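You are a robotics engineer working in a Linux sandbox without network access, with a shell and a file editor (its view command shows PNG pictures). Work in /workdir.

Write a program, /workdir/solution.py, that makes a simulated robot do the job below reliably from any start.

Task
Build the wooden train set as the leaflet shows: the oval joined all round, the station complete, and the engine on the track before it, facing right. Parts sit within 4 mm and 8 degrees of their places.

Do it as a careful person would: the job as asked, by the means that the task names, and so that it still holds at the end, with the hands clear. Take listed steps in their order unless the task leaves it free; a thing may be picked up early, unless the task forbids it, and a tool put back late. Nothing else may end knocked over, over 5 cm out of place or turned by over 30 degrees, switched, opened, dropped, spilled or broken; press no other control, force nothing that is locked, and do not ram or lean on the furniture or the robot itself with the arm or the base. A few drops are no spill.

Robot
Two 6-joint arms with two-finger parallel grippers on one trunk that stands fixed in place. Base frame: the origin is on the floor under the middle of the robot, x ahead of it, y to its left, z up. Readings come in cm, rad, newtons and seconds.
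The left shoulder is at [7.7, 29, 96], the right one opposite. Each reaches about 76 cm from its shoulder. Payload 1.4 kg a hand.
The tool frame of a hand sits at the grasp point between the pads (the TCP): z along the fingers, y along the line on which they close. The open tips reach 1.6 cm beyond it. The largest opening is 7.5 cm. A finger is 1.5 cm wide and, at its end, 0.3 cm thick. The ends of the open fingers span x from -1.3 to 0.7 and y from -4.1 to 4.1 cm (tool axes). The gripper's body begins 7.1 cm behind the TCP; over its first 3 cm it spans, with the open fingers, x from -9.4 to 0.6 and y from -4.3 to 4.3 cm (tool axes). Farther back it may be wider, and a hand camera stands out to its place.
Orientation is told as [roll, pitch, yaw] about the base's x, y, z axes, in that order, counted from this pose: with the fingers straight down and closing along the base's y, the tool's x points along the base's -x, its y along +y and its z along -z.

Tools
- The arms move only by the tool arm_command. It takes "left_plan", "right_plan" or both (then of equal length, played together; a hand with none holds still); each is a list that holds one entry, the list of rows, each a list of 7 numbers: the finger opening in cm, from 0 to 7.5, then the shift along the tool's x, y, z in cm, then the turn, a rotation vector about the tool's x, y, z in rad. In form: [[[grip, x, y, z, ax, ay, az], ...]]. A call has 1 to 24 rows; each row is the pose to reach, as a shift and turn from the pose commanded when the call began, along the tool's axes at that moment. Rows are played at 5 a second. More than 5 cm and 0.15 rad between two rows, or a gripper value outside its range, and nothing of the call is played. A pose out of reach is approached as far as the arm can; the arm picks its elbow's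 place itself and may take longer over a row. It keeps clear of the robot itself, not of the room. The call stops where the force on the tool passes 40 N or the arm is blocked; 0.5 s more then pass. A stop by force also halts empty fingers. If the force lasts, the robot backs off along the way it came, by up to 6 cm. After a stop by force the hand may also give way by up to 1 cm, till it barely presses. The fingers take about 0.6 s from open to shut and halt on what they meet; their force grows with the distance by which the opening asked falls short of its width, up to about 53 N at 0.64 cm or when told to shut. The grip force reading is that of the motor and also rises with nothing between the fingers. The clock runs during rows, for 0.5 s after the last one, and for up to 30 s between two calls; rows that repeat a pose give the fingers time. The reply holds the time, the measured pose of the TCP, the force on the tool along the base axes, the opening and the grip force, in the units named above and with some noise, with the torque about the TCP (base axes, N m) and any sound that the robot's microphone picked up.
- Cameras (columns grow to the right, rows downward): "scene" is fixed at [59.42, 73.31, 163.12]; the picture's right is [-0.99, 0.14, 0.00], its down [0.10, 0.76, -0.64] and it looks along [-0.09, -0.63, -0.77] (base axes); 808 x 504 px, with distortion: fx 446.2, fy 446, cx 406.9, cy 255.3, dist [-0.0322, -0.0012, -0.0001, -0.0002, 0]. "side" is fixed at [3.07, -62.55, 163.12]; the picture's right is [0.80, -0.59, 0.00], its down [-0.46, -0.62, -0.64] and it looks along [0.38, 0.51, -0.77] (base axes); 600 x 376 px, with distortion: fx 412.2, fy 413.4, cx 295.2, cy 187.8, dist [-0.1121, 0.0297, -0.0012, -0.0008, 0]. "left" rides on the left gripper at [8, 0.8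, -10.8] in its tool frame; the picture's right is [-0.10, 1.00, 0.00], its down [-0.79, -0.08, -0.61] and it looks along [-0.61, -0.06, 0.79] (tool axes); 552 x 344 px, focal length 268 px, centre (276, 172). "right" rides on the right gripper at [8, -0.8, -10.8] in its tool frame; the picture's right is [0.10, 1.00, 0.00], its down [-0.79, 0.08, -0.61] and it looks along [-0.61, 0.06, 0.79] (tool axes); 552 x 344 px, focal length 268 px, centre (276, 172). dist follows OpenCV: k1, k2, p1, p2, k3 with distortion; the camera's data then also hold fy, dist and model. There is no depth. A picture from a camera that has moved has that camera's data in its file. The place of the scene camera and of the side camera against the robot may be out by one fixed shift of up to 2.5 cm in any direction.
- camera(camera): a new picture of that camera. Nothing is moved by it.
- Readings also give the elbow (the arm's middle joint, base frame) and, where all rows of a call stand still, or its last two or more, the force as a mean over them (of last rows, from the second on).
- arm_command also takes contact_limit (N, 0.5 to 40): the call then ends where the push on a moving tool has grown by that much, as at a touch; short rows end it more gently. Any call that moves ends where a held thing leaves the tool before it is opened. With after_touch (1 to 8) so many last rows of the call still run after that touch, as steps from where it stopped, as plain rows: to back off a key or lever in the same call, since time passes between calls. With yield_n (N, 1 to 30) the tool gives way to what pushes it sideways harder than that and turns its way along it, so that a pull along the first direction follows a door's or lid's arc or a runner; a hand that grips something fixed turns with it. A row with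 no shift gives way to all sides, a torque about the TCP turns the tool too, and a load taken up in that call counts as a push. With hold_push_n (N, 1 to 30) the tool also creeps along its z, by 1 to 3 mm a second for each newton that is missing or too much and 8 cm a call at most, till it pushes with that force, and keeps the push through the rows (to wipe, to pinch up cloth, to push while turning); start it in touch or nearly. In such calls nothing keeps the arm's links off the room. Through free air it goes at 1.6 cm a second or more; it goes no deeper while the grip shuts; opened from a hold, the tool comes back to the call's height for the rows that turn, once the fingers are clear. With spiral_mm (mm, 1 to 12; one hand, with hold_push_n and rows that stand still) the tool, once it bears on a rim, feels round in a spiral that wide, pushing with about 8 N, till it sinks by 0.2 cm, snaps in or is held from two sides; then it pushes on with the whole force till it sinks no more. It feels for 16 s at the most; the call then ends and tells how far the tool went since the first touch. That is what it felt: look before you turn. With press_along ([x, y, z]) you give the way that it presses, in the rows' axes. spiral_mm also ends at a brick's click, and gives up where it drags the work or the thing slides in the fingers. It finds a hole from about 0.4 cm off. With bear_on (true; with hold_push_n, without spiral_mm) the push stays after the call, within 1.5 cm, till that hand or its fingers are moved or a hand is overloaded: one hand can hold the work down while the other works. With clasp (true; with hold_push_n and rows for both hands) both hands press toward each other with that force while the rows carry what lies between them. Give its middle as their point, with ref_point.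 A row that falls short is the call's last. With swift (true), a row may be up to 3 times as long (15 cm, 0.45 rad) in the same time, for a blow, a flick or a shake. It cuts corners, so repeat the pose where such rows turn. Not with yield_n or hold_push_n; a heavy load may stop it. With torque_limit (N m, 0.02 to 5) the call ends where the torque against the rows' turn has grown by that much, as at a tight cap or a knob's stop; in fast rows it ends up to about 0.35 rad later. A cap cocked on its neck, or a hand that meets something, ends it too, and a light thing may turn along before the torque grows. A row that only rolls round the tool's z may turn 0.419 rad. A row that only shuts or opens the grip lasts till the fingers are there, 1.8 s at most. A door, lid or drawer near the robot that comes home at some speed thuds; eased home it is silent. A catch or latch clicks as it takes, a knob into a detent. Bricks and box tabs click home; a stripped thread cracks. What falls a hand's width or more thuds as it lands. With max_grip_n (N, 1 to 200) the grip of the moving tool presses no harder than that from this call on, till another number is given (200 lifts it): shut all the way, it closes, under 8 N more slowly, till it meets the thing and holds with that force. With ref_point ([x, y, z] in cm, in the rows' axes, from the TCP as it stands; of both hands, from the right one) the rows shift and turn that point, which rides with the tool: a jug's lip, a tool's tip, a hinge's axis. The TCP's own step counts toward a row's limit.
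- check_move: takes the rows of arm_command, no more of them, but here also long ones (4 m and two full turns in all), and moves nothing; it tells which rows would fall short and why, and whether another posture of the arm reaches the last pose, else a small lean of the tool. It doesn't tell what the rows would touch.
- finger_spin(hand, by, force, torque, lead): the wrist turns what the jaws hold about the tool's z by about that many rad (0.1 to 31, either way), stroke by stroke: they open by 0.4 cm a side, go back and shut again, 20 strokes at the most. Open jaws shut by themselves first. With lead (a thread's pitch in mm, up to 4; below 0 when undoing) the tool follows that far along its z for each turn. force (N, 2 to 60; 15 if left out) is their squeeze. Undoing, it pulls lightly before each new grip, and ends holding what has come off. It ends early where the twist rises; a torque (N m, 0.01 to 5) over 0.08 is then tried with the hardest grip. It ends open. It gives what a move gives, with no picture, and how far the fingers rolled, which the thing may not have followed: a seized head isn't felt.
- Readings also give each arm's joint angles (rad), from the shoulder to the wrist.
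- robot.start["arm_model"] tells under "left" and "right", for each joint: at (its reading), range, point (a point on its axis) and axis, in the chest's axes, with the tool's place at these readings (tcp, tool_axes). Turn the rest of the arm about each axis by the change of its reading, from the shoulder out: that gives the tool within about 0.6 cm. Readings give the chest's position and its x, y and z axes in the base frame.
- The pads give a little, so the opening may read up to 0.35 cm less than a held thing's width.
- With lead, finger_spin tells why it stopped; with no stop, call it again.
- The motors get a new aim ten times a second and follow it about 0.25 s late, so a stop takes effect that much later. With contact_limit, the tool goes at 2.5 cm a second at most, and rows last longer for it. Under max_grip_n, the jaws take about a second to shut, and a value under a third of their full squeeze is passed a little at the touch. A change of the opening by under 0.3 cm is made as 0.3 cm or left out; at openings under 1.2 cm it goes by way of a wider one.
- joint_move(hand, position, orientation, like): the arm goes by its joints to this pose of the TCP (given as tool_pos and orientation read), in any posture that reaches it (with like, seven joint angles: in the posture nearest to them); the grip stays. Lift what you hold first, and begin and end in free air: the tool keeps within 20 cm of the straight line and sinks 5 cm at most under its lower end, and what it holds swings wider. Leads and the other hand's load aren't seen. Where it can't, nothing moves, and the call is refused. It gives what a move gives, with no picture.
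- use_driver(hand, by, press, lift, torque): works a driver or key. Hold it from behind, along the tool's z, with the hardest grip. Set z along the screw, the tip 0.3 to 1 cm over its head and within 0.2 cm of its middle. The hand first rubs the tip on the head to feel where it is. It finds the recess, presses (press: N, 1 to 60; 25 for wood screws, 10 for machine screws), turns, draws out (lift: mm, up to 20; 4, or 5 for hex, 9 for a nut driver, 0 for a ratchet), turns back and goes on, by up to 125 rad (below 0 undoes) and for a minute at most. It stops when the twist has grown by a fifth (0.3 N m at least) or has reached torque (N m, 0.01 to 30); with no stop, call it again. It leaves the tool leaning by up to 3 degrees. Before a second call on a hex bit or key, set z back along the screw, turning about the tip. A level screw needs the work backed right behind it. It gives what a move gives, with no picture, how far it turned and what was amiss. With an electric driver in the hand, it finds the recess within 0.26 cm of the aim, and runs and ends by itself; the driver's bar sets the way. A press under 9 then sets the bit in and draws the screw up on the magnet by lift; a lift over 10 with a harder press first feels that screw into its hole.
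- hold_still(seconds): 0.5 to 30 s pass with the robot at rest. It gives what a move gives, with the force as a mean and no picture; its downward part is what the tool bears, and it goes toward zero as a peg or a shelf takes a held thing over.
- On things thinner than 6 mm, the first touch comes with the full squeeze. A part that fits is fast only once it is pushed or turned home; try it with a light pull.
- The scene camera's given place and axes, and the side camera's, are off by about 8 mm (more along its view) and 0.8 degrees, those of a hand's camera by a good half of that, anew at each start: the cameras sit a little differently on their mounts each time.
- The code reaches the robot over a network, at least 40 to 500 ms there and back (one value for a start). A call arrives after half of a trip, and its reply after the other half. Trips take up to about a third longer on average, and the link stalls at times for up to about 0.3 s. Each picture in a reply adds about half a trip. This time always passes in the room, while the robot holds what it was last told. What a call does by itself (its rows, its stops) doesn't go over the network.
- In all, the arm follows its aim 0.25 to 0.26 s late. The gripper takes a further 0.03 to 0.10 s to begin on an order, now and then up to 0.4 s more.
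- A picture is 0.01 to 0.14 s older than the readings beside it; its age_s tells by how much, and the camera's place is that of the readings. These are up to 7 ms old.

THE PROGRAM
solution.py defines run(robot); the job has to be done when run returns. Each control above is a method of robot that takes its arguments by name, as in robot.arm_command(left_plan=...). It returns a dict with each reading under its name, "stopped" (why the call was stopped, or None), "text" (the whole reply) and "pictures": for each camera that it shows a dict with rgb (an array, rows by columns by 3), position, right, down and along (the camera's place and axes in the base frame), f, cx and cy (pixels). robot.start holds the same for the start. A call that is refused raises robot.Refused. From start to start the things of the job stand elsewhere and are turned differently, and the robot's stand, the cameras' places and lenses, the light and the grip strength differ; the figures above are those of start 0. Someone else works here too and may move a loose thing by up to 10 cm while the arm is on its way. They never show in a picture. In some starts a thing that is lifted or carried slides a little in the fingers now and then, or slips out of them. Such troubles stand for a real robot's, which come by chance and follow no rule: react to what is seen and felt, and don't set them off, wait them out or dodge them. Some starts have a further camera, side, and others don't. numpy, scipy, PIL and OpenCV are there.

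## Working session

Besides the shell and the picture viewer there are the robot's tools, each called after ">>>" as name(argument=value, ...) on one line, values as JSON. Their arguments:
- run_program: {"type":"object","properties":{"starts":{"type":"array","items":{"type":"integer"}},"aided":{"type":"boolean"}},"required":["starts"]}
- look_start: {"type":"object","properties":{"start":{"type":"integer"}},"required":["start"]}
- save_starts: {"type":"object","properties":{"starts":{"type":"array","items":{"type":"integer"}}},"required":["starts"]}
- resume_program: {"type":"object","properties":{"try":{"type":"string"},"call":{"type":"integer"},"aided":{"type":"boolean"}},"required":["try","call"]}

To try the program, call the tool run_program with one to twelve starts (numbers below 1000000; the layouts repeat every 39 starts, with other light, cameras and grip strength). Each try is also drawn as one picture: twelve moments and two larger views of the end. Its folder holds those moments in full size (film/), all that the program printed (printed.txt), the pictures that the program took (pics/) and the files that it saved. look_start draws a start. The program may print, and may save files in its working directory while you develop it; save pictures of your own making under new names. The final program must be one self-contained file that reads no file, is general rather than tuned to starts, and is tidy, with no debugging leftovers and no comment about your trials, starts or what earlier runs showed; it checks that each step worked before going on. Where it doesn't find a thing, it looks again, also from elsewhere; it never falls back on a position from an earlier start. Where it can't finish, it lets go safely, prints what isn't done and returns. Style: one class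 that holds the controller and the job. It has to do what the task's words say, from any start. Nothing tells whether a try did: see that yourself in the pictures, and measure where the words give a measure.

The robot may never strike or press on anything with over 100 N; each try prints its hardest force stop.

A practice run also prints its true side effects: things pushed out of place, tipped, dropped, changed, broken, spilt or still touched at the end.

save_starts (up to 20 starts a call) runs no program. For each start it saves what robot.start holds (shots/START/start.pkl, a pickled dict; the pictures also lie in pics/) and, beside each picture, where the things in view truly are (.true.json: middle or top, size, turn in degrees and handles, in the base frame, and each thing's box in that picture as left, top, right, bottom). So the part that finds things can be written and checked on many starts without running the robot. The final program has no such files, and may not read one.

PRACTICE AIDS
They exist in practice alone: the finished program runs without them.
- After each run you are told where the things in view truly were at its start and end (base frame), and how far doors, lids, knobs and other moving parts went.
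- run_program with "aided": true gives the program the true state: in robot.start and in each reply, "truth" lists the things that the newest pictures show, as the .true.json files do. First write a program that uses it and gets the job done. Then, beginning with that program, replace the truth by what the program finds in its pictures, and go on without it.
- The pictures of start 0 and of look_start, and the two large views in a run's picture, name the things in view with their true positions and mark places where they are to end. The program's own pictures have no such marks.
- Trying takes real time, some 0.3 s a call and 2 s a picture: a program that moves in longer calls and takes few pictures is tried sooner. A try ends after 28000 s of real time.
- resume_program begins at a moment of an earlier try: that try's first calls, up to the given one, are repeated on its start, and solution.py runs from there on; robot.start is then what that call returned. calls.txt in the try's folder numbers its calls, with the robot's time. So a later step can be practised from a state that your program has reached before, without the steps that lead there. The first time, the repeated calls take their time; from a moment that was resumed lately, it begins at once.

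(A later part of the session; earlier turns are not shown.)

```bash
cd /workdir && cat src/50_class*
```

```text
# ---------------------------------------------------------------------------------------- the job

PART_SLOTS = 26
HOVER, SAFE_LEVEL, DRAGS, STRAY, BLOCKED = 3.0, 8.5, (7.0, 3.0), 0.24, 8.0
STATES = 60 + 6 * PART_SLOTS
# How far a part may be from where it is expected, if need be: tilt, turn, slide and rise. Only a
# camera that is near can tell the last of these.
SLACKS, NEAR = np.array([(0, 0, 0, 0), (0, 0.1, 0.6, 0), (0.06, 0.1, 0.6, 0.4)]), 30.0
# Where each hand looks from, the first place also being where it waits: x, y, z, yaw and tilt.
LOOKOUTS = ((25, 41, 21, 0, 0), (29, 42, 17, 0.9, 0.1), (42, 34, 16, 0.2, 0.35),
            (40, 17, 16, -0.5, 0.25), (26, 15, 19, -1.2, -0.1), (24, 25, 19, 1.1, 0))


class TrainBuilder:
    """The controller of both arms, its knowledge of the table, and the steps of the leaflet."""

    def __init__(self, robot):
        self.robot = robot
        self.parts = {}
        self.looks = 0
        self.glimpses, self.hints, self.losses, self.unfound = [], [], [], []
        self.top, self.walls = np.ones(GRID, bool), np.zeros(GRID, np.float32)
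        self.edge = self.site = None
        self.random = np.random.default_rng(0)
        self.occupants = [None] * len(STEPS)
        self.tallies = Counter()
        self.covariance = np.zeros((STATES, STATES))
        self.arms = []
        for index, (name, side) in enumerate(SIDES.items()):
            rows = np.arange(30 * index, 30 * index + 30)
            self.covariance[rows, rows] = ERROR_SIGMA ** 2
            self.arms.append(Record(name=name, side=side, rows=rows, errors=ERROR_MEAN.copy(),
                                    joints=np.zeros(6), aim=None, opening=FULL_OPENING, width=0.0,
                                    held=None, firm=0.0, mount=None, cloth=CLOTH_COLOUR, view=None,
                                    snags=[]))

    # --------------------------------------------------------------------------------- the filter

    @staticmethod
    def joint_errors(arm, joints):
        sag = arm.errors[SAG] * joint_loads(arm.side, joints)
        return arm.errors[OFFSETS] + sag + arm.errors[PLAY]

    @staticmethod
    def base(arm):
        shoulder = shift(*SHOULDER * [1, arm.side, 1])
        return nudge(shoulder, arm.errors[BASE]) @ inverse(shoulder)

    def tool(self, arm, joints=None):
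        """Where the tool of an arm truly is, now or at other joint readings."""
        joints = arm.joints if joints is None else joints
        return self.base(arm) @ tool_at(arm.side, joints + self.joint_errors(arm, joints))

    def camera(self, arm, joints=None):
        return self.tool(arm, joints) @ arm.mount @ nudge(np.eye(4), arm.errors[MOUNT])

    def joints_for(self, arm, tool):
        """The joint readings at which the tool is truly at a pose, or at each of many."""
        joints = solve_joints(arm.side, inverse(self.base(arm)) @ tool)
        return joints - self.joint_errors(arm, joints if joints.ndim == 1 else arm.joints)

    def tool_twists(self, arm, origin):
        """How each state of the filter moves a point that rides on the tool."""
        frames = links(arm.side, arm.joints + self.joint_errors(arm, arm.joints))
        joints = twists_about(*joint_axes(arm.side, frames), origin)
        shoulder = shift(*SHOULDER * [1, arm.side, 1])
        twists = np.zeros((6, STATES))
        twists[:, arm.rows[:MOUNT.start]] = np.hstack(
            [joints, joints * joint_loads(arm.side, arm.joints), joints,
             frame_twists(shoulder, origin)])
        return twists

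    def mount_twists(self, arm, origin):
        twists = np.zeros((6, STATES))
        twists[:, arm.rows[MOUNT]] = frame_twists(self.camera(arm), origin)
        return twists

    def sight_twists(self, arm, part):
        """How each state of the filter moves a part against the camera of an arm."""
        origin = part.pose[:3, 3]
        return (np.eye(STATES)[part.rows] - self.tool_twists(arm, origin)
                - self.mount_twists(arm, origin))

    def spread(self, twists):
        return twists @ self.covariance @ twists.T

    def measure(self, twists, noise, information, pull):
        """Takes in a measurement of some twists, given as information and pull."""
        common = self.covariance @ twists.T
        gain = common @ np.linalg.inv(np.eye(len(pull)) + information @ (twists @ common + noise))
        self.covariance -= gain @ information @ common.T
        self.covariance = (self.covariance + self.covariance.T) / 2
        change = gain @ pull
        for arm in self.arms:
            arm.errors += change[arm.rows]
        for part in self.parts.values():
            part.pose = nudge(part.pose, change[part.rows])

    def remap(self, rows, twists):
        """Replaces some states by a linear function of all."""
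        self.covariance[rows] = twists @ self.covariance
        self.covariance[:, rows] = self.covariance @ twists.T

    def loosen(self, part, tilt=0.0, yaw=0.0, slide=0.0, rise=0.0):
        self.covariance[part.rows, part.rows] += np.square([tilt, tilt, yaw, slide, slide, rise])

    def sense(self, arm, reply):
        """Takes in an arm's readings; what the hand holds goes with it."""
        joints = np.delete(reply[arm.name + "_joint angles"], 2)
        arm.width = reply[arm.name + "_width"]
        part, before = arm.held, self.tool(arm)
        if part:
            own = np.eye(STATES)[part.rows]
            self.remap(part.rows, own - self.tool_twists(arm, part.pose[:3, 3]))
        play, kept = arm.rows[PLAY], np.where(abs(joints - arm.joints) < 0.0005, 0.8, 0.0)
        self.remap(play, kept[:, None] * np.eye(STATES)[play])
        self.covariance[play, play] += (1 - kept ** 2) * JOINT_PLAY ** 2
        drift = arm.rows[OFFSETS]
        self.covariance[drift, drift] += OFFSET_DRIFT ** 2 * abs(joints - arm.joints).max()
        arm.errors[PLAY] *= kept
        arm.joints = joints
        if part:
            motion = self.tool(arm) @ inverse(before)
            part.pose = motion @ part.pose
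            self.remap(part.rows, block_diag(motion[:3, :3], motion[:3, :3]) @ own
                       + self.tool_twists(arm, part.pose[:3, 3]))
            self.loosen(part, 0.003, 0.002, 0.01, 0.01)

    def add_part(self, kind, shape, pose):
        free = [slot for slot in range(PART_SLOTS) if slot not in self.parts]
        slot = free[0] if free else min(self.parts, key=lambda key: self.parts[key].sightings)
        part = Record(kind=kind, shape=shape, pose=pose, slot=slot, seen=-1, missed=-1, sightings=0,
                      rows=np.arange(60 + 6 * slot, 66 + 6 * slot), resting=False, doubts=0,
                      lamps=0.0)
        self.parts[slot] = part
        self.remap(part.rows, np.zeros((6, STATES)))
        return part

    def forget(self, part):
        if self.known(part):
            del self.parts[part.slot]
            if part.sightings > 1:
                self.losses.append(middle(part.shape, part.pose) * [1, 1, 0])

    def known(self, part):
        return self.parts.get(part.slot) is part

    def holder(self, part):
        return next((arm for arm in self.arms if arm.held is part), None)

    def rest(self, part, gate=14.0):
        """Takes a part to stand on the table, if that agrees with what is known of it."""
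        upright = flat(*part.pose[:2, 3], yaw_of(part.pose))
        track = [other for other in self.others(part) if other.shape.edges is not None]
        inner_sole = (part.shape.sole + part.shape.centre * [1, 1, 0]) / 2
        if clearance(self.standing(track), upright, inner_sole) < 0:
            return
        gap = twist_to(upright, part.pose)[[0, 1, 5]]
        twists = np.eye(STATES)[part.rows[[0, 1, 5]]]
        doubt = self.spread(twists) + variances(0.01, 0.01, 0.08)
        if gap @ np.linalg.solve(doubt, gap) < gate:
            information = np.linalg.inv(variances(0.002, 0.002, 0.01))
            self.measure(twists, 0, information, information @ gap)
            part.resting = True

    # ------------------------------------------------------------------------------------- seeing

    def view_of(self, arm, picture):
        """A hand camera's picture, balanced on the cloth and with the hand itself masked."""
        cloth = cloth_colour(picture["rgb"])
        arm.cloth = arm.cloth if cloth is None else cloth
        colour = cv2.GaussianBlur(picture["rgb"].astype(np.float32), (0, 0), 0.6)
        colour *= CLOTH_COLOUR / arm.cloth
        view = Record(pose=self.camera(arm), focal=picture["f"], colour=colour,
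                      centre=np.array([picture["cx"], picture["cy"]]) - 0.5,
                      labels=paint_labels(colour))
        hand = finger_solids(arm.width) + [palm_solid(arm.width)]
        view.hidden = grow(cover(view, hand, self.tool(arm)), 3)
        return view

    def find_mount(self, arm):
        """Finds where a hand's camera sits by the open fingers in its first picture."""
        start, picture = self.robot.start, self.robot.start["pictures"][arm.name]
        self.sense(arm, start)
        tool, camera = shift(*start[arm.name + "_tool_pos"]), shift(*picture["position"])
        tool[:3, :3] = Rotation.from_euler("xyz", start[arm.name + "_orientation"]).as_matrix()
        camera[:3, :3] = Rotation.from_matrix(
            np.c_[picture["right"], picture["down"], picture["along"]]).as_matrix()
        arm.mount = inverse(tool @ DOWN) @ camera
        view, tool = self.view_of(arm, picture), self.tool(arm)
        view.hidden[:] = np.arange(len(view.hidden))[:, None] > 1.25 * view.centre[1]
        fingers = model(finger_solids(arm.width), BLACK)
        twists = -self.mount_twists(arm, tool[:3, 3])
        fit = fit_model(view, fingers, tool, self.spread(twists), reach=30)
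        fit = fit and fit_model(view, fingers, tool, self.spread(twists), start=fit.pose, reach=6)
        if fit and fit.quality > 0.5:
            self.measure(twists, variances([0.004] * 3, [0.04] * 3), fit.information, fit.pull)

    def look(self, arm, widely=True):
        """Takes a picture with a hand's camera and brings the known parts up to date with it.
        Looking widely also takes in new ones."""
        picture = self.robot.camera(camera=arm.name)["pictures"][arm.name]
        arm.view = view = self.view_of(arm, picture)
        self.looks += 1
        eye = view.pose[:3, 3]
        for part in sorted(self.parts.values(), key=lambda part: (
                part.shape.edges is None, np.linalg.norm(part.pose[:3, 3] - eye))):
            self.track(arm, view, part)
        if self.site is not None and not arm.held:
            self.find_seated(arm, view)
        if widely or self.missing():
            self.detect(arm, view)
        if self.site is not None:
            self.take_stock()
        return view

    def screens(self, view, shape, pose, part=None):
        """What may hide some of a shape in a picture: other parts, and the robot's trunk."""
        pixels = project(view, carry(pose, shape.points))
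        trunk = [([TRUNK_SOLID], np.eye(4))] if view.pose[0, 3] < TRUNK[1][0] + 4 else []
        return trunk + [
            (other.shape.solids, other.pose) for other in self.others(part)
            if self.present(view, other)
            and boxes_meet(pixels, project(view, carry(other.pose, other.shape.points)))]

    def present(self, view, part):
        """Whether a part is before the camera, and has not just been sought there in vain."""
        return depth(view, part.pose[:3, 3]) > 3 and (part.missed < self.looks or self.holder(part))

    def track(self, arm, view, part):
        """Fits a known part in a picture; it is forgotten if it is plainly gone."""
        view.pose = self.camera(arm)
        shape, held = part.shape, self.holder(part)
        centre = middle(shape, part.pose)
        distance, ray = depth(view, centre), centre - view.pose[:3, 3]
        steepness = 1 if shape.edges is None or held else -ray[2] / np.linalg.norm(ray)
        if (distance < 4 or np.linalg.norm(ray) > SIGHT or steepness < min(0.3, distance / 80)
                or abs(project(view, centre) / view.centre - 1).max() > 1.6):
            return
        others = self.screens(view, shape, part.pose, part)
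        sight = in_sight(view, model_edges(view, shape, part.pose)[0], others).mean()
        if sight < (0.45 if distance > 25 else 0.25 if shape.edges is None else 0.15):
            return
        seated = any(part is other for other in self.occupants)
        slacks = SLACKS[:3 if distance < NEAR and steepness > 0.45 else 2]
        if seated and part.kind == "post" and self.occupants[-1]:
            return
        if sight < 0.35 or seated and part.kind in ("signal", "tree", "post"):
            slacks = SLACKS[:1]
        if len(slacks) == 3 and not (part.resting or held or seated):
            self.loosen(part, 0.03, 0, 0, 0.1)
        twists, scale = self.sight_twists(arm, part), view.focal / distance
        blur, stretch = (2 / scale, 0.02) if shape.edges is None else (1 / scale, 0.003)
        noise = block_diag(0.005 * blur ** 2 * np.eye(3),
                           0.08 * blur ** 2 * np.eye(3) + stretch ** 2 * np.outer(ray, ray))
        least = 0.5 if held or part.kind == "station" else 0.6 if shape.edges is None else 0.7
        spread = self.spread(twists) + noise
        fit, overlap = refit(view, shape, part.pose, spread, others, slacks, least)
        if fit:
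            self.loosen(part, *fit.slack)
            part.resting &= not fit.slack[0]
            self.measure(twists, noise, fit.information, fit.pull)
            part.seen, part.quality = self.looks, fit.quality
            part.sightings += 1
            if not part.resting and not held:
                self.rest(part)
            if shape is MODELS["signal"] and not held:
                self.find_lamps(view, part, fit.pose, others)
        elif not (seated and distance > NEAR and overlap > 0.5):
            part.missed = self.looks
            if (sight > 0.6 and steepness > 0.3 and overlap < (0.08 if seated else 0.35)
                    and not held and bare_share(view, shape, part.pose) > 0.35):
                self.forget(part)

    @staticmethod
    def find_lamps(view, signal, pose, others):
        """Weighs up which two faces of the signal bear the lamps, and turns its model to suit."""
        faces = pose @ turn(2, np.arange(4) * PI / 2)
        lamps = carry(faces, [RED_LAMP])[:, 0]
        toward = view.pose[:3, 3] - lamps
        distances = np.linalg.norm(toward, axis=1)
        facing = -(faces[:, :3, 1] * toward).sum(1) / distances
        red = lookup(view.colour @ PAINT_MIX[RED], project(view, lamps), 0) > 35
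        clear = in_sight(view, lamps, others) & (facing > 0.3)
        signal.lamps += (clear * np.where(red, 2, -1) * facing * 20 / distances) @ [1, -1, 1, -1]
        if signal.lamps < 0:
            signal.pose = signal.pose @ turn(2, -np.copysign(PI / 2, signal.pose[0, 0]))
            signal.lamps *= -1

    def find_seated(self, arm, view):
        """Looks in the seats of finished steps for parts that have been lost from sight."""
        for step, part in zip(STEPS, self.occupants):
            pose = self.site @ step.pose
            if (self.tallies["done", step.index] and (not part or part.missed == self.looks)
                    and 4 < depth(view, pose[:3, 3]) < NEAR + 10):
                others = [screen for screen in self.screens(view, step.shape, pose)
                          if screen[0] is not step.shape.solids
                          or np.linalg.norm(screen[1][:3, 3] - pose[:3, 3]) > 3.5]
                fit = refit(view, step.shape, pose, SEAT_SPREAD, others, SLACKS[:1], 0.75)[0]
                if fit and fit.sight > 0.5:
                    self.enrol(arm, view, step.kind, step.shape, fit.pose)

    def explained(self, view, key):
        """The pixels in which no new part of a paint is to be sought. One that has gone astray
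        during the work may lie on the track or the platform."""
        astray = self.site is not None and key in [MODELS[kind].key for kind in self.missing()]
        mask = view.hidden.copy()
        for part in self.parts.values():
            if self.present(view, part):
                solids = [body for body in part.shape.solids
                          if not astray or body.paint == key or body.paint not in (WOOD, BLUE)]
                mask |= grow(cover(view, solids, part.pose), 2)
        return mask

    def detect(self, arm, view):
        """Adds the parts that a picture shows and that are not yet known."""
        view.pose = self.camera(arm)
        for key in (BLUE, WOOD, RED, YELLOW, LEAF, WHITE):
            known = self.explained(view, key)
            mask = ((view.labels == key) & ~known).astype(np.uint8)
            mask = cv2.morphologyEx(mask, cv2.MORPH_OPEN, np.ones((2, 2), np.uint8), anchor=(0, 0))
            if key == WHITE:
                mask = cv2.morphologyEx(mask, cv2.MORPH_TOPHAT, np.ones((27, 27), np.uint8))
            ground = (view.labels == CLOTH) | known ^ self.explained(view, None)
            for blob in blobs(mask, ground, known):
                place = at_height(view, blob.centre, 1.5)
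                if self.identify(arm, view, (view.labels == key) & ~known, key, blob):
                    view.pose = self.camera(arm)
                    known = self.explained(view, key)
                elif blob.area * (depth(view, place) / view.focal) ** 2 > 2:
                    self.hints.append(place)

    def identify(self, arm, view, mask, key, blob):
        """Tries each kind of part of a paint, turned all ways, on a patch of that paint."""
        shapes, grounds = list(MODELS.items()), [0.0]
        if self.site is not None:
            shapes += [(kind, shape) for kind in self.missing() for shape in TOPPLED.get(kind, ())]
            chart = widen(self.standing(), 1.0)
            grounds += [top for top in (TRACK_TOP, PLATFORM_TOP)
                        if abs(chart[cells(at_height(view, blob.centre, top + 1))] - top) < 0.3]
        best = Record(merit=0.0)
        for (kind, shape), ground in product(shapes, grounds):
            for pose in guess_poses(view, shape, mask, blob, ground) if shape.key == key else ():
                fit = fit_guess(view, shape, pose, self.screens(view, shape, pose))
                if fit and fit.quality > 0.7 and (fit.sight > 0.55 and fit.matches > 25
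                                                  or kind == "station" and fit.matches > 120):
                    overlap = match_template(view, shape, fit.pose, mask, 0)[0]
                    merit = fit.quality + overlap + 0.3 * fit.sight - 0.01 * fit.surprise
                    centre = middle(shape, fit.pose)
                    if overlap > 0.5 and merit > best.merit and self.at_hand(centre, key):
                        best = Record(merit=merit, pose=fit.pose, kind=kind, shape=shape)
        return self.enrol(arm, view, best.kind, best.shape, best.pose) if best.merit else None

    def at_hand(self, point, key):
        """Whether a point is within reach. Something white must also be on the open table, or it
        is the edge of the leaflet."""
        away = np.linalg.norm(abs(point[:2]) - SHOULDER[:2])
        return away < REACH + 3 and (key != WHITE or grow(self.top, 4)[cells(point)])

    def enrol(self, arm, view, kind, shape, pose):
        """Takes in a part that a picture shows, in place of older notions of what is there."""
        for other in list(self.parts.values()):
            gap = np.linalg.norm(middle(other.shape, other.pose) - middle(shape, pose))
            kinds, same = (kind, other.kind), other.shape.key == shape.key
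            if np.linalg.norm(other.pose[:3, 3] - pose[:3, 3]) < 3.5 or same and gap < 3.5:
                if (kinds == ("straight", "station") or same and self.holder(other)
                        or kind == other.kind and other.seen == self.looks and gap < 1.2):
                    return None
                if kinds == ("station", "straight") or same and other.seen < self.looks:
                    self.forget(other)
        part, (x, y) = self.add_part(kind, shape, pose), pose[:2, 3]
        if shape.folds == ROUND:
            part.pose = pose @ turn(2, np.arctan2(y - np.sign(y) * SHOULDER[1], x - SHOULDER[0])
                                    - yaw_of(pose))
        elif shape is MODELS["signal"]:
            part.pose = pose @ turn(2, wrap(yaw_of(pose), PI / 2) - PI / 2 - yaw_of(pose))
        self.remap(part.rows, self.tool_twists(arm, pose[:3, 3]))
        self.loosen(part, 0.05, 0.1, 0.5, 0.5)
        if depth(view, pose[:3, 3]) > NEAR:
            self.rest(part, np.inf)
        self.track(arm, view, part)
        if part.seen < self.looks:
            self.forget(part)
            return None
        return part

    # ------------------------------------------------------------------------------------- moving

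    def play(self, arm, aims, pace=1.0):
        """Commands an arm through some joint angles, in rows as long as they may be."""
        rows = [arm.aim]
        for aim in aims:
            tools = tool_at(arm.side, np.linspace(rows[-1], aim, 11))
            steps = inverse(tools[:-1]) @ tools[1:]
            length = max(np.linalg.norm(steps[:, :3, 3], axis=1).max() / 4.5,
                         Rotation.from_matrix(steps[:, :3, :3]).magnitude().max() / 0.135)
            rows += list(np.linspace(rows[-1], aim, int(10 * length / pace) + 2)[1:])
        for first in range(1, len(rows), 20):
            batch = np.array(rows[first:first + 20])
            steps = inverse(tool_at(arm.side, arm.aim)) @ tool_at(arm.side, batch)
            plan = np.c_[np.full(len(batch), arm.opening), steps[:, :3, 3],
                         Rotation.from_matrix(steps[:, :3, :3]).as_rotvec()]
            reply = self.robot.arm_command(**{arm.name + "_plan": [plan.tolist()]})
            self.sense(arm, reply)
            arm.aim = batch[-1]
            if reply["stopped"] or abs(arm.aim - arm.joints).max() > 0.15:
                arm.aim = arm.joints
                raise RuntimeError(f"the {arm.name} arm was stopped: {reply['stopped']}")

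    def follow(self, arm, path, pace=1.0):
        """Moves an arm through joint readings; the commands lead them by the joints' friction."""
        changes = np.diff([arm.joints] + list(path), axis=0)
        aims = list(path + DEAD_BAND * np.tanh(changes / 0.0035))
        self.play(arm, aims + aims[-1:] * (3 if aims[-1][2] < BENT_ELBOW else 0), pace)

    def jump(self, arm, joints):
        """Sends an arm through free air to joint angles, after which its command is known."""
        tool = tool_at(arm.side, joints)
        self.sense(arm, self.robot.joint_move(
            hand=arm.name, position=(tool[:3, 3] + [0, 0, TABLE_HEIGHT]).tolist(),
            orientation=Rotation.from_matrix((tool @ DOWN)[:3, :3]).as_euler("xyz").tolist(),
            like=np.insert(joints, 2, 0).tolist()))
        arm.aim = joints

    def grip(self, arm, opening):
        arm.opening = opening
        self.play(arm, [arm.aim] * 2)

    @staticmethod
    def lookout(arm, index):
        x, y, z, yaw, tilt = LOOKOUTS[index]
        tool = shift(x, arm.side * y, z) @ turn(2, arm.side * yaw) @ turn(1, -tilt) @ DOWN
        return solve_joints(arm.side, tool)

    def survey(self):
        """Looks over the table with both hands, charts it and picks the site for the oval."""
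        for arm in self.arms:
            self.jump(arm, self.lookout(arm, 0))
        for arm in self.arms:
            self.grip(arm, 0.0)
            for index in (5, 4, 3, 2, 1, 0):
                self.follow(arm, [self.lookout(arm, index)])
                self.glimpse(arm)
        self.chart_table()
        self.search()
        self.chart_table()
        self.choose_site()

    def glimpse(self, arm):
        """Looks, and keeps the cloth in the picture for the chart of the table."""
        view = self.look(arm)
        cloth = ~grow((view.labels != CLOTH) | view.hidden, 1)
        self.glimpses.append(
            Record(arm=arm, joints=arm.joints, focal=view.focal, centre=view.centre, cloth=cloth))

    def chart_table(self):
        """Charts the open table top, the frame of its near edge, and what stands round it."""
        cloth = relief((part.shape, part.pose) for part in self.parts.values()) > 0
        for glimpse in self.glimpses:
            glimpse.pose = self.camera(glimpse.arm, glimpse.joints)
            cloth |= seen_from_above(glimpse, glimpse.cloth)
        cloth = grow(~grow(~cloth, 3), 3)
        self.top = ~grow(~grow(cloth, 24), 24)
        places = np.stack(np.indices(GRID), -1) * CELL + CORNER
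        yaws = np.radians(np.arange(-35, 35, 0.5))
        frames = turn(2, yaws)[:, :2, :2]
        bounds = np.percentile(places[::4, ::4][self.top[::4, ::4]] @ frames, (1, 99), axis=1)
        best = ((bounds[1] - bounds[0]) @ [1, 0.5]).argmin()
        ahead, aside = np.moveaxis(places @ frames[best], -1, 0)
        near, right, left = bounds[0, best, 0], bounds[0, best, 1], bounds[1, best, 1]
        self.edge = flat(near / np.cos(yaws[best]), 0, yaws[best])
        walls = ~self.top & (ahead > near + 25) & (aside > right + 3) & (aside < left - 3)
        self.walls = np.float32(40) * (walls | (aside < right - 7))
```

```bash
cd /workdir && cat src/40_vision*; cat t50.py
```

```text
# --------------------------------------------------------------------------------------- pictures

GUESS_SPREAD = variances(0.05, 0.05, 0.15, 1.0, 1.0, 0.5)
SEAT_SPREAD = variances(0.02, 0.02, 0.04, 0.25, 0.25, 0.1)


def cloth_colour(rgb):
    """The usual colour of the table's green cloth in a picture, or None if it shows too little."""
    pixels = cv2.blur(rgb, (5, 5))[::3, ::3].reshape(-1, 3).astype(np.float32)
    green = (pixels[:, 1] > 1.1 * pixels[:, [0, 2]].max(1)) & (pixels[:, 1] > 25)
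    return np.median(pixels[green], 0) if green.mean() > 0.1 else None


def paint_labels(colour):
    """The paint of each pixel of a picture that is balanced on the cloth; -1 for none."""
    red, green, blue = cv2.split(colour + 6)
    warm, cold = np.log(red / green), np.log(blue / green)
    rules = {
        RED: ((warm > 0.55) & (cold > -0.25) | (warm > 0.9)) & (red > 60),
        YELLOW: (warm > 0) & (warm < 0.5) & (cold < -0.74) & (red > 90),
        WOOD: (warm > 0.02) & (warm < 0.55) & (cold < -0.22) & (red > 50),
        BLUE: (cold > warm + 0.04) & (cold > -0.05) & (green > 65),
        WHITE: (abs(warm - 0.04) < 0.16) & (cold > -0.2) & (green > 120),
        LEAF: (warm < -0.46) & (green > 45),
        CLOTH: (warm < -0.1) & (cold < -0.18) & (green > 30),
        BLACK: green < 70,
    }
    return np.select(list(rules.values()), list(rules), -1).astype(np.int8)


def project(view, points):
    local = (points - view.pose[:3, 3]) @ view.pose[:3, :3]
    return view.focal * local[..., :2] / np.maximum(local[..., 2:], 0.5) + view.centre


def rays(view, pixels):
    """Directions through pixels, scaled to a depth of 1."""
    local = np.c_[(np.atleast_2d(pixels) - view.centre) / view.focal, np.ones(np.size(pixels) // 2)]
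    return local @ view.pose[:3, :3].T


def depth(view, points):
    return (points - view.pose[:3, 3]) @ view.pose[:3, 2]


def at_height(view, pixel, height):
    """Where the ray through a pixel comes down to a height."""
    ray, eye = rays(view, pixel)[0], view.pose[:3, 3]
    return eye + ray * (height - eye[2]) / min(ray[2], -0.05)


def lookup(image, pixels, outside):
    """The values of an image at pixels."""
    column, row = np.moveaxis(np.rint(pixels).astype(int), -1, 0)
    inside = (column > 1) & (row > 1) & (column < image.shape[1] - 2) & (row < image.shape[0] - 2)
    return np.where(inside, image[row * inside, column * inside], outside)


def entry_depths(view, solids, pose, pixels):
    """For each pixel and each solid, the depth at which the ray enters it, or infinity."""
    planes = np.vstack([body.planes for body in solids])
    starts = np.cumsum([0] + [len(body.planes) for body in solids[:-1]])
    eye = carry(inverse(pose), [view.pose[:3, 3]])[0]
    rate = rays(view, pixels) @ pose[:3, :3] @ planes[:, :3].T
    crossing = -(planes[:, :3] @ eye + planes[:, 3]) / np.where(rate == 0, 1e-9, rate)
    enter = np.maximum.reduceat(np.where(rate < 0, crossing, -np.inf), starts, 1)
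    leave = np.minimum.reduceat(np.where(rate >= 0, crossing, np.inf), starts, 1)
    return np.where((enter < leave) & (enter > 0), enter, np.inf)


def fill(canvas, pixels, value):
    hull = cv2.convexHull(np.rint(np.clip(pixels, -3000, 3000) * 8).astype(np.int32))
    cv2.fillConvexPoly(canvas, hull, value, shift=3)


def grow(mask, pixels):
    return cv2.dilate(mask.astype(np.uint8), np.ones((2 * pixels + 1,) * 2, np.uint8)) > 0


def cover(view, solids, pose):
    """The mask of the pixels that solids cover."""
    canvas = np.zeros(view.labels.shape, np.uint8)
    for body in solids:
        fill(canvas, project(view, carry(pose, body.points)), 1)
    return canvas > 0


def outline(view, solids, pose):
    """The edges that solids show where their outlines part one paint from another."""
    found = []
    for index, body in enumerate(solids):
        points = carry(pose, body.points)
        pixels = project(view, points)
        ring = cv2.convexHull(pixels.astype(np.float32), returnPoints=False).ravel()
        ring = np.r_[ring, ring[0]]
        spans = np.diff(pixels[ring], axis=0)
        lengths = np.linalg.norm(spans, axis=1) + 1e-9
        ends = np.cumsum(lengths)
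        marks = np.arange(1.0, ends[-1], max(2.0, ends[-1] / 140))
        side = np.searchsorted(ends, marks)
        rest = ((ends[side] - marks) / lengths[side])[:, None]
        found.append(np.c_[rest * points[ring[side]] + (1 - rest) * points[ring[side + 1]],
                           spans[side][:, ::-1] * [1, -1] / lengths[side, None],
                           np.full(len(side), index)])
    found = np.vstack(found)
    points, normals, owners = found[:, :3], found[:, 3:5], found[:, 5].astype(int)
    paints = np.array([body.paint for body in solids])
    if len(solids) > 1:
        pixels, others = project(view, points), owners[:, None] != np.arange(len(solids))
        before = entry_depths(view, solids, pose, pixels) < depth(view, points)[:, None] - 0.04
        beside = np.isfinite(entry_depths(view, solids, pose, pixels + 1.5 * normals))
        keep = ~(others & (before | beside & (paints == paints[owners, None]))).any(1)
        points, normals, owners = points[keep], normals[keep], owners[keep]
    return points, normals, paints[owners], np.ones(len(points))


def model_edges(view, shape, pose):
    """Points on the edges that a model shows: with normals in the picture, paints and worth."""
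    if shape.edges is None:
        return outline(view, shape.solids, pose)
    edges = shape.edges[::1 + int(depth(view, pose[:3, 3]) > 28)]
    points = carry(pose, edges[:, :3])
    tangents = np.cross([0, 0, 1], edges[:, 3:6]) @ pose[:3, :3].T
    pixels = project(view, points)
    normals = (project(view, points + 0.01 * tangents) - pixels)[:, ::-1] * [-1, 1]
    normals /= np.linalg.norm(normals, axis=1, keepdims=True) + 1e-12
    keep = entry_depths(view, shape.solids[-2:], pose, pixels).min(1) > depth(view, points) - 0.25
    return points[keep], normals[keep], edges[keep, 6].astype(int), edges[keep, 7]


def in_sight(view, points, others):
    """Which points are in the picture and not behind the gripper or others (solids and pose)."""
    pixels, depths = project(view, points), depth(view, points)
    seen = ~lookup(view.hidden, pixels, True) & (depths > 3)
    for solids, pose in others:
        if seen.any():
            seen[seen] = entry_depths(view, solids, pose, pixels[seen]).min(1) > depths[seen] - 0.25
    return seen


def best_peaks(slope, offsets, allowed, reach):
    """In each row of slopes, the offset of the allowed peak that is both high and near, or NaN."""
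    before, here, after = slope[:, :-2], slope[:, 1:-1], slope[:, 2:]
    peaks = (here >= before) & (here > after) & (here > 4.5) & (abs(offsets) <= reach) & allowed
    merit = np.where(peaks, np.sqrt(abs(here)) * np.exp(-0.7 * (offsets / reach) ** 2), 0)
    best = np.arange(len(slope)), merit.argmax(1)
    bend = np.minimum(before[best] - 2 * here[best] + after[best], -1e-6)
    fine = offsets[best[1]] + 0.25 * (before[best] - after[best]) / bend
    return np.where(merit[best] > 0, fine, np.nan)


def find_edges(view, points, normals, paints, reach):
    """Along each normal, how far off the paint ends in the picture; NaN where it does not.

    Top faces and black end where their mix falls, other paints at any change of colour, though
    leaves not at a mere shadow. Shaded wood may be no brighter than the cloth; it then ends where
    its hue does."""
    pixels = project(view, points)
    least = PAINT_LEAST[(depth(view, points) < HAND_SHADOW).astype(int), paints]
    steps = np.arange(-np.ceil(reach) - 3, np.ceil(reach) + 3.1, 0.5)
    grid = (pixels[:, None] + steps[:, None] * normals[:, None]).astype(np.float32)
    aside = (0.8 * normals[:, None, ::-1] * [1, -1]).astype(np.float32)
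    colours = sum(cv2.remap(view.colour, grid + k * aside, None, cv2.INTER_LINEAR,
                            borderMode=cv2.BORDER_REPLICATE) for k in (-1, 0, 1)) / 3
    level = np.einsum("nsc,nc->ns", colours, PAINT_MIX[paints])
    falls = (colours[:, 2:-4] - colours[:, 4:-2]) @ TONES.T
    slope = np.where(np.isin(paints, (WOOD, BLUE, BLACK))[:, None],
                     level[:, 2:-4] - level[:, 4:-2], np.linalg.norm(falls, axis=2))
    painted = level[:, 1:-7] > least[:, None]
    hue = np.log((colours[..., 0] + 6) / (colours[..., 1] + 6))
    painted &= (paints != LEAF)[:, None] | (hue[:, 6:-2] - hue[:, 2:-6] > 0.06)
    found = best_peaks(slope, steps[4:-4], painted, reach)
    shaded = painted & (level[:, 1:-7] < SHADED_WOOD) & (paints == WOOD)[:, None]
    return np.where(np.isnan(found), best_peaks(falls[..., 1], steps[4:-4], shaded, reach), found)


def edge_motion(view, points, normals, origin):
    """How far edges move along their normals in the picture for unit twists at an origin."""
    pull = np.c_[normals * view.focal, -((project(view, points) - view.centre) * normals).sum(1)]
    pull = pull @ view.pose[:3, :3].T / depth(view, points)[:, None]
    return np.c_[np.cross(points - origin, pull), pull]


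def fit_model(view, shape, expected, spread, others=(), start=None, reach=4.0):
    """Lays a model on the edges in a picture, given its expected pose and that twist's covariance.

    Gives the pose, what the edges alone say about it (information and pull, for twists from the
    expected pose), the share of the edges in sight and the share of those that were found."""
    pose = expected if start is None else start
    prior = np.linalg.inv(block_diag(spread, 0.2 ** 2))
    swell = 0.0
    for reach in np.maximum(reach * np.array([1, 0.8, 0.55, 0.35, 0.2]), 1.6):
        points, normals, paints, worth = model_edges(view, shape, pose)
        seen = in_sight(view, points, others)
        if seen.sum() < 12:
            return None
        sight, worth = worth[seen].sum() / worth.sum(), worth[seen]
        points, normals, paints = points[seen], normals[seen], paints[seen]
        offsets = find_edges(view, points, normals, paints, reach)
        found = np.isfinite(offsets)
        if found.sum() < 8:
            return Record(pose=pose, sight=sight, quality=0.0, matches=0, surprise=0.0)
        motion = np.c_[edge_motion(view, points, normals, pose[:3, 3]), np.ones(len(points))][found]
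        here = np.r_[twist_to(pose, expected), 0]
        wanted = offsets[found] + motion @ here
        twist = np.r_[here[:6], swell]
        for scale in np.maximum(reach * np.array([0.5, 0.3, 0.2, 0.15]), 0.3):
            weights = 1 / (1 + ((wanted - motion @ twist) / scale) ** 2) ** 2 / 0.45 ** 2
            information = motion.T @ (weights[:, None] * motion)
            pull = motion.T @ (weights * wanted)
            twist = np.linalg.solve(information + prior, pull)
        pose, swell = nudge(expected, twist[:6]), twist[6]
    matches = worth[found][abs(wanted - motion @ twist) < 0.7]
    share = information[:6, 6] / (information[6, 6] + prior[6, 6])
    return Record(pose=pose, information=information[:6, :6] - np.outer(share, information[6, :6]),
                  pull=pull[:6] - share * pull[6], sight=sight, matches=len(matches),
                  quality=matches.sum() / worth.sum(),
                  surprise=twist[:6] @ prior[:6, :6] @ twist[:6])


def fit_guess(view, shape, guess, others):
    """Fits a model from a rough guess at its pose, in ever narrower searches."""
    fit = Record(pose=guess)
    for reach in (8, 5, 3):
        fit = fit and fit_model(view, shape, guess, GUESS_SPREAD, others, fit.pose, reach)
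    return fit


def match_template(view, shape, pose, mask, reach):
    """Slides the key paint of a model over a mask of that paint, by up to reach pixels.

    Gives how well they overlap at best and the pose, at the same height, for that place."""
    bodies = sorted(shape.solids, key=lambda body: -depth(view, carry(pose, body.points)).mean())
    corners = project(view, carry(pose, shape.points))
    low = np.floor(corners.min(0)).astype(int) - 4
    size = np.ceil(corners.max(0)).astype(int) + 5 - low
    if size.max() > 500:
        return 0.0, pose
    canvas = np.zeros(size[::-1], np.uint8)
    for body in bodies:
        fill(canvas, project(view, carry(pose, body.points)) - low, int(body.paint == shape.key))
    window = np.array([[1, 0, reach - low[0]], [0, 1, reach - low[1]]], np.float32)
    painted, clear = (cv2.warpAffine(image.astype(np.uint8), window, tuple(size + 2 * reach),
                                     flags=cv2.INTER_NEAREST) for image in (mask, ~view.hidden))
    common, around, visible = (
        cv2.matchTemplate(image, template.astype(np.uint8), cv2.TM_CCORR)
        for image, template in ((painted, canvas), (painted, grow(canvas, 3)), (clear, canvas)))
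    overlap = common / (0.85 * visible + 0.15 * canvas.sum() + around - common + 1)
    row, column = np.unravel_index(overlap.argmax(), overlap.shape)
    centre = middle(shape, pose)
    moved = at_height(view, project(view, centre) + [column - reach, row - reach], centre[2])
    return overlap.max(), shift(*moved - centre) @ pose


def refit(view, shape, expected, spread, others, slacks, least):
    """Fits a model at its expected pose, and with more and more slack till it fits well.

    Gives the best fit that has the least quality, or None, and how well its paint overlapped."""
    best, overlap, across = None, None, view.pose[:3, :2]
    scale = view.focal / depth(view, middle(shape, expected))
    mask = view.labels == shape.key
    for slack in slacks:
        wider = spread + np.diag(np.square(slack)[[0, 0, 1, 2, 2, 3]])
        reach = 2.5 * scale * np.sqrt(np.trace(across.T @ wider[3:, 3:] @ across) / 2)
        for searching in (False, True)[:1 + (reach > 5 and len(slacks) > 1)]:
            start = expected
            if searching:
                overlap, start = match_template(view, shape, expected, mask, min(int(reach), 60))
            fit = fit_model(view, shape, expected, wider, others, start, np.clip(reach, 3, 6))
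            if fit and fit.quality > least and fit.matches > 20 and fit.surprise < 30:
                best, fit.slack, least = fit, slack, fit.quality + 0.12
                if fit.quality > 0.78:
                    return best, overlap
    return best, match_template(view, shape, expected, mask, 5)[0] if overlap is None else overlap


def bare_share(view, shape, pose):
    """How much of the place that a part should cover shows cloth, track or platform instead."""
    labels = view.labels[cover(view, shape.solids, pose) & ~view.hidden]
    return np.isin(labels, list({CLOTH, WOOD, BLUE} - {shape.key})).sum() / (len(labels) + 1)


def blobs(mask, ground, unknown):
    """The connected patches of a mask that have cloth round a good part of their border."""
    count, index, boxes, centres = cv2.connectedComponentsWithStats(mask.astype(np.uint8))
    for label in range(1, count):
        left, top, width, height, area = boxes[label]
        if area >= 25:
            rim = 5 + min(int(np.sqrt(area) / 10), 12)
            window = np.s_[max(top - rim, 0):top + height + rim,
                           max(left - rim, 0):left + width + rim]
            patch = index[window] == label
            border = grow(patch, rim) & ~grow(patch, rim - 3) & ~unknown[window]
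            if ground[window][border].sum() > 0.3 * border.sum():
                yield Record(centre=centres[label], area=area, size=max(width, height))


def boxes_meet(a, b):
    """Whether the boxes round two sets of pixels overlap."""
    return (a.min(0) < b.max(0)).all() and (b.min(0) < a.max(0)).all()


def guess_poses(view, shape, mask, blob, ground):
    """The few level poses at a height in which a model best covers a patch of its paint."""
    place = at_height(view, blob.centre, ground + shape.centre[2])
    size = np.ptp(shape.points, axis=0).max() * view.focal / depth(view, place)
    if (np.linalg.norm(place - view.pose[:3, 3]) > SIGHT or not 0.3 * size < blob.size < 2.5 * size
            or blob.area < 0.04 * size ** 2):
        return []

    def matches(pose, yaws, reach):
        poses = pose @ shift(*shape.centre) @ turn(2, yaws) @ shift(*-shape.centre)
        found = [match_template(view, shape, pose, mask, int(reach * size) + 4) for pose in poses]
        return map(np.array, zip(*found))

    yaws = np.arange(0, 2 * PI / shape.folds if shape.folds < ROUND else 0.1, PI / 12)
    overlaps, poses = matches(shift(*place - shape.centre), yaws, 0.4)
    peaks = overlaps >= np.maximum(np.roll(overlaps, 1), np.roll(overlaps, -1)).clip(0.45)
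    guesses = []
    for pose in poses[peaks][np.argsort(-overlaps[peaks])[:3]]:
        for step in (0.1, 0.05):
            closer, finer = matches(pose, [0, -step, step], step)
            pose = finer[closer.argmax()]
        guesses.append(pose)
    return guesses


# ----------------------------------------------------------------- charts of the table from above

CELL, CORNER, GRID = 0.25, np.array([-10.0, -90.0]), (480, 720)


def cells(points):
    """The rows and columns of the chart under points."""
    index = np.rint((points[..., :2] - CORNER) / CELL).astype(int)
    return index[..., 0].clip(0, GRID[0] - 1), index[..., 1].clip(0, GRID[1] - 1)


def seen_from_above(view, mask):
    """A mask of a picture, laid on the table."""
    to_world = np.array([[0, CELL, CORNER[0]], [CELL, 0, CORNER[1]], [0, 0, 0]])
    to_world[:, 2] -= view.pose[:3, 3]
    lens = np.array([[view.focal, 0, view.centre[0]], [0, view.focal, view.centre[1]], [0, 0, 1]])
    chart = cv2.warpPerspective(mask.astype(np.uint8), lens @ view.pose[:3, :3].T @ to_world,
                                GRID[::-1], flags=cv2.INTER_NEAREST | cv2.WARP_INVERSE_MAP)
    near = np.zeros(GRID, np.uint8)
    ahead = view.pose[:3, 3] + 20 * view.pose[:3, 2]
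    cv2.circle(near, tuple(map(int, cells(ahead)[::-1])), int(52 / CELL), 1, -1)
    return (chart & near) > 0


def relief(placed):
    """A chart of the heights of some shapes, each given with its pose."""
    bodies = [carry(pose, body.points) for shape, pose in placed for body in shape.solids]
    chart = np.zeros(GRID, np.float32)
    for points in sorted(bodies, key=lambda points: points[:, 2].max()):
        fill(chart, ((points[:, :2] - CORNER) / CELL)[:, ::-1], points[:, 2].max())
    return chart


def widen(chart, margin):
    size = 2 * round(margin / CELL) + 1
    return cv2.dilate(chart, cv2.getStructuringElement(cv2.MORPH_ELLIPSE, (size, size)))


def with_headroom(chart):
    """A chart in which what is tall enough to be knocked over counts as a little taller."""
    return chart + np.float32(0.8) * (chart > 4)


def clearance(chart, poses, points):
    """How far some points in the frame of a pose, or of each of many, stay above a chart."""
    points = carry(poses, points)
    return (points[..., 2] - chart[cells(points)]).min(-1)
from replay import *
np.set_printoptions(precision=2,suppress=True,linewidth=150)
run,kind,lo,hi=sys.argv[1],sys.argv[2],int(sys.argv[3]),int(sys.argv[4])
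for f in sorted(glob.glob(f'runs/{run}/K*.pkl')):
    n=int(f[-8:-4])
    if lo<=n<=hi:
        b,arm,pic=snap(run,n);b.look(arm)
        for p in b.parts.values():
            if p.kind==kind: print(n,arm.name[0],'pos',p.pose[:3,3],'tilt',np.degrees(p.pose[:2,2]),'rest',p.resting,'seen',p.seen==b.looks,round(p.quality,2),'dist',np.linalg.norm(p.pose[:3,3]-arm.view.pose[:3,3]).round(),'sd',np.sqrt(np.diag(b.covariance)[p.rows])*[57,57,57,1,1,1])
```

```bash
cd /workdir && cat src/10_head* src/45_leaflet*
```

```text
"""Builds the wooden train set as its leaflet shows it.

The hand cameras fit models of the parts to the edges in their pictures. One Kalman filter holds
the places of all parts together with the errors of both arms and camera mounts, so every picture
also calibrates the robot. Each part is steered into its seat by sight and checked afterwards.

Lengths are in cm, angles in rad. The world frame is the base frame with z = 0 on the table top.
Poses are 4 x 4 matrices. A twist is a turn about the origin of a pose and a shift, in world axes.
"""
from collections import Counter
from itertools import product
from types import SimpleNamespace as Record

import cv2
import numpy as np
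from scipy.linalg import block_diag
from scipy.spatial import ConvexHull
from scipy.spatial.transform import Rotation

PI = np.pi


# ------------------------------------------------------------------------------------------ poses

def turn(axis, angle):
    """The pose that is turned about axis 0, 1 or 2; an array of angles gives an array of poses."""
    angle = np.asarray(angle, float)
    i, j = (axis + 1) % 3, (axis + 2) % 3
    pose = np.tile(np.eye(4), angle.shape + (1, 1))
    pose[..., i, i] = pose[..., j, j] = np.cos(angle)
    pose[..., j, i] = np.sin(angle)
    pose[..., i, j] = -np.sin(angle)
    return pose


def shift(x=0.0, y=0.0, z=0.0):
    vector = np.stack(np.broadcast_arrays(x, y, z), -1)
    pose = np.tile(np.eye(4), vector.shape[:-1] + (1, 1))
    pose[..., :3, 3] = vector
    return pose


def flat(x, y, yaw):
    return shift(x, y) @ turn(2, yaw)


def yaw_of(pose):
    return np.arctan2(pose[..., 1, 0], pose[..., 0, 0])


def wrap(angle, period=2 * PI):
    return (angle + period / 2) % period - period / 2


def inverse(pose):
    return np.linalg.inv(pose)


def carry(pose, points):
    """Points given in the frame of a pose (or of each of many poses), in the frame outside."""
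    return np.asarray(points) @ np.swapaxes(pose[..., :3, :3], -1, -2) + pose[..., None, :3, 3]


def nudge(pose, twist):
    moved = pose.copy()
    moved[:3, :3] = Rotation.from_rotvec(twist[:3]).as_matrix() @ pose[:3, :3]
    moved[:3, 3] += twist[3:]
    return moved


def twist_to(goal, pose):
    spin = Rotation.from_matrix(goal[:3, :3] @ pose[:3, :3].T).as_rotvec()
    return np.r_[spin, goal[:3, 3] - pose[:3, 3]]


def twists_about(axes, pivots, origin):
    """The twists at an origin (as columns) of unit turns about axes through pivots."""
    return np.vstack([axes.T, np.cross(axes, origin - pivots).T])


def frame_twists(pose, origin):
    """The twists at an origin of unit turns about and shifts along the axes of a pose."""
    axes = pose[:3, :3]
    return np.hstack([twists_about(axes.T, pose[:3, 3], origin), np.vstack([0 * axes, axes])])


def variances(*sigmas):
    return np.diag(np.hstack(sigmas) ** 2)




# ------------------------------------------------------------------------------------ the leaflet

JOINT_SLACK, ENTRY_SLACK, POST_TOP = 0.045, 0.075, PLATFORM_TOP - HOLE_DEPTH + 6.0


def joined(kind, previous, pose, slack=JOINT_SLACK):
    """The pose of a piece of track that goes straight on from the peg of another."""
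    return pose @ track_end(previous, 1) @ shift(slack) @ inverse(track_end(kind, -1))


def leaflet():
    """The steps in their order. Each has a kind of part, its pose in the station's frame, and the
    height over that pose at which it enters its seat."""
    steps = [("station", np.eye(4), 0.0)]
    for kind in ["curve"] * 4 + ["straight"] + ["curve"] * 4:
        steps.append((kind, joined(kind, *steps[-1][:2]), TRACK_TOP))
    steps.append(("engine", shift(z=TRACK_TOP - GROOVE), GROOVE))
    holes = (SIGNAL_HOLE,) + TREE_HOLES + POST_HOLES
    for kind, hole in zip(("signal", "tree", "tree", "post", "post"), holes):
        steps.append((kind, shift(*hole, PLATFORM_TOP - HOLE_DEPTH), HOLE_DEPTH))
    steps.append(("roof", shift(0, POST_HOLES[0][1], POST_TOP - ROOF_SOCKET), ROOF_SOCKET))
    return [Record(index=index, kind=kind, shape=MODELS[kind], pose=pose, entry=entry,
                   track=kind in ("curve", "straight"))
            for index, (kind, pose, entry) in enumerate(steps)]


STEPS = leaflet()
OVAL = STEPS[:10]


def alike(shape, pose):
    """The poses in which a part looks the same as in a given one."""
    return pose @ turn(2, 2 * PI * np.arange(shape.folds) / shape.folds)


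def joint_centre(kind, sign):
    """The middle of the peg (sign 1) or the socket (sign -1) of a piece of track."""
    return track_end(kind, sign) @ shift(JOINT_CENTRE)


def laid_on(anchors, targets):
    """The motion on the table that lays two points as well as it can on two others."""
    (x, y), (u, v) = (points[1, :2] - points[0, :2] for points in (anchors, targets))
    return (flat(*targets.mean(0)[:2], np.arctan2(v, u) - np.arctan2(y, x))
            @ shift(*-anchors.mean(0)[:2]))


def nearest_alike(shape, goal, pose):
    """Of the poses that look like a goal, the one that is turned most like a pose."""
    if shape.folds == ROUND:
        return shift(*goal[:3, 3]) @ turn(2, yaw_of(pose))
    goals = alike(shape, goal)
    return goals[abs(wrap(yaw_of(goals) - yaw_of(pose))).argmin()]


def misfit(shape, pose, goal):
    """How far a part is from a goal: sideways, in height, in its turn and in its tilt."""
    goal = nearest_alike(shape, goal, pose)
    ends = np.outer((-1, 1), (0.3 * np.ptp(shape.points[:, 0]), 0, 0))
    gaps = carry(pose, ends) - carry(goal, ends)
    return Record(side=np.linalg.norm(gaps[:, :2], axis=1).max(), height=gaps[:, 2].max(),
                  middle=np.linalg.norm(gaps[:, :2].mean(0)),
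                  yaw=abs(wrap(yaw_of(pose) - yaw_of(goal))),
                  tilt=np.arccos(min(pose[2, 2], 1.0)))
```

```bash
cd /workdir && cp -r src src_v7 && grep -h "engine" runs/04[02]_start*/printed.txt | grep -i "after\|peck" | head -70; cat dev/log.py
```

```text
import traceback
np.set_printoptions(precision=2,suppress=True,linewidth=170)
def reshape(p):
    S=[MODELS[p.kind]]+TOPPLED.get(p.kind,[])
    return S[int(p.shape)] if isinstance(p.shape,int) else min(S,key=lambda x:abs(x.centre-p.shape.centre).sum())
class Dev(TrainBuilder):
    def note(s,tag,arm,part,goal):
        g=twist_to(part.pose,goal)
        print(f'  [{s.robot.n}] {tag} {part.kind} {arm.name[0]} d={(g[3:]*10).round(1)} rot={np.degrees(g[:3]).round(1)} q={part.quality:.2f} w={arm.width}')
    def say(s,*a): print(f'[{s.robot.n} t={s.robot.t:.0f}]',*[round(x,2) if isinstance(x,float) else x for x in a])
    def look(s,arm,widely=True):
        d=dict(arms=[Record(**{**a.__dict__,'view':None,'held':a.held and a.held.slot}) for a in s.arms],parts={k:Record(**{**p.__dict__,'shape':[x is p.shape for x in [MODELS[p.kind]]+TOPPLED.get(p.kind,[])].index(True)}) for k,p in s.parts.items()},covariance=s.covariance,looks=s.looks,site=s.site,walls=None)
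        open(f'K{s.robot.n+1:04d}.pkl','wb').write(pickle.dumps(d))
        v=super().look(arm,widely)
        im=(255*np.clip(v.colour/255,0,1)**.8).astype('u1');im=cv2.resize(im,None,fx=2,fy=2,interpolation=cv2.INTER_CUBIC)
        for p in s.parts.values():
            if depth(v,p.pose[:3,3])<4: continue
            px=project(v,model_edges(v,p.shape,p.pose)[0])*2+.5;col=(255,0,255) if p.seen==s.looks else (0,255,255)
            for q in np.rint(px).astype(int):
                if 0<=q[0]<1103 and 0<=q[1]<687: im[q[1]:q[1]+2,q[0]:q[0]+2]=col
        cv2.imwrite(f'L{s.robot.n:04d}.jpg',im[::-1,::-1,::-1],[cv2.IMWRITE_JPEG_QUALITY,85])
        return v
    def save(s):
        d={k:v for k,v in s.__dict__.items() if k!='robot' and not callable(v)}
        open(f'S{s.robot.n:04d}.pkl','wb').write(zlib.compress(pickle.dumps(d),1))
    def load(s,path):
        s.__dict__.update(pickle.loads(zlib.decompress(open(path,'rb').read())))
        for p in s.parts.values(): p.shape=reshape(p);p.__dict__.setdefault('doubts',0);p.__dict__.setdefault('missed',-1)
        s.__dict__.setdefault('losses',[])
        s.robot.n=int(path[-8:-4]);open('off','w').write(str(s.robot.n))
    def report(s):
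        out=[]
        for st in STEPS:
            p=s.occupants[st.index]
            if p:
                m=misfit(p.shape,p.pose,s.site@st.pose);out.append('%s %.1f/%.1f/%.0f'%(st.kind[:3],m.middle*10,m.height*10,np.degrees(m.yaw)))
            else: out.append(st.kind.upper())
        s.say('END',', '.join(out))
```

```bash
cd /workdir && python3 t50.py 042_start131 roof 500 525; python3 t50.py 040_start88 roof 455 490
```

```text
502 l pos [58.82 44.84  2.58] tilt [1.21 0.27] rest False seen True 0.96 dist 15.0 sd [0.42 0.41 0.56 0.36 0.44 0.07]
507 l pos [55.98 40.55  0.03] tilt [13.43 -8.15] rest False seen True 0.89 dist 24.0 sd [0.9  0.89 0.78 0.37 0.39 0.32]
510 l pos [55.97 40.58  0.07] tilt [ 9.74 -7.84] rest False seen True 0.84 dist 27.0 sd [0.95 1.23 0.63 0.35 0.39 0.23]
513 l pos [55.95 40.58  0.1 ] tilt [12.8  -8.25] rest False seen True 0.9 dist 24.0 sd [0.77 0.8  0.55 0.35 0.39 0.21]
516 l pos [55.93 40.63  0.11] tilt [13.63 -8.18] rest False seen True 0.9 dist 26.0 sd [0.97 0.95 0.82 0.37 0.4  0.34]
518 l pos [55.84 40.65  0.05] tilt [13.39 -7.69] rest False seen True 0.91 dist 27.0 sd [0.96 0.98 0.65 0.35 0.39 0.29]
520 l pos [55.88 40.63  0.17] tilt [14.14 -8.06] rest False seen True 0.87 dist 23.0 sd [0.75 0.73 0.56 0.35 0.39 0.18]
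523 l pos [56.01 40.53  0.  ] tilt [0.02 0.  ] rest True seen True 0.97 dist 25.0 sd [0.11 0.11 0.77 0.35 0.39 0.01]
525 l pos [56.03 40.5   0.  ] tilt [ 0.02 -0.  ] rest True seen True 1.0 dist 23.0 sd [0.11 0.11 0.6  0.34 0.39 0.01]
456 l pos [31.73 22.44  0.  ] tilt [0.03 0.04] rest True seen True 0.95 dist 39.0 sd [0.11 0.1  1.06 0.26 0.29 0.01]
458 l pos [31.75 22.42  0.  ] tilt [0.03 0.04] rest True seen True 0.97 dist 38.0 sd [0.11 0.1  0.86 0.26 0.28 0.01]
463 l pos [31.73 22.4   0.  ] tilt [0.03 0.04] rest True seen True 0.92 dist 37.0 sd [0.11 0.1  0.77 0.26 0.28 0.01]
465 l pos [32.   23.82  0.  ] tilt [ 0.06 -0.06] rest True seen True 0.61 dist 32.0 sd [0.11 0.11 0.89 0.27 0.29 0.01]
467 l pos [32.04 23.92  0.  ] tilt [ 0.03 -0.05] rest True seen True 0.61 dist 32.0 sd [0.11 0.11 0.93 0.27 0.3  0.01]
469 l pos [32.05 24.03  0.  ] tilt [ 0.05 -0.04] rest True seen True 0.64 dist 31.0 sd [0.11 0.11 0.85 0.27 0.31 0.01]
471 l pos [32.07 24.08 -0.  ] tilt [ 0.05 -0.04] rest True seen True 0.65 dist 31.0 sd [0.11 0.11 0.83 0.27 0.31 0.01]
474 l pos [32.04 23.76 -0.68] tilt [7.62 9.76] rest False seen True 0.95 dist 34.0 sd [1.58 1.13 1.07 0.3  0.45 0.31]
476 l pos [31.7  22.51  0.29] tilt [ 7.59 13.15] rest False seen True 0.91 dist 25.0 sd [1.35 1.17 0.68 0.27 0.29 0.17]
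479 l pos [31.64 22.14  0.16] tilt [ 5.59 12.51] rest False seen True 0.89 dist 26.0 sd [1.62 1.22 0.83 0.27 0.29 0.32]
482 r pos [31.64 22.14  0.16] tilt [ 5.58 12.51] rest False seen False 0.89 dist 60.0 sd [1.62 1.22 0.83 0.27 0.29 0.32]
484 r pos [31.64 22.15  0.16] tilt [ 5.58 12.51] rest False seen False 0.89 dist 59.0 sd [1.62 1.22 0.83 0.27 0.29 0.32]
```

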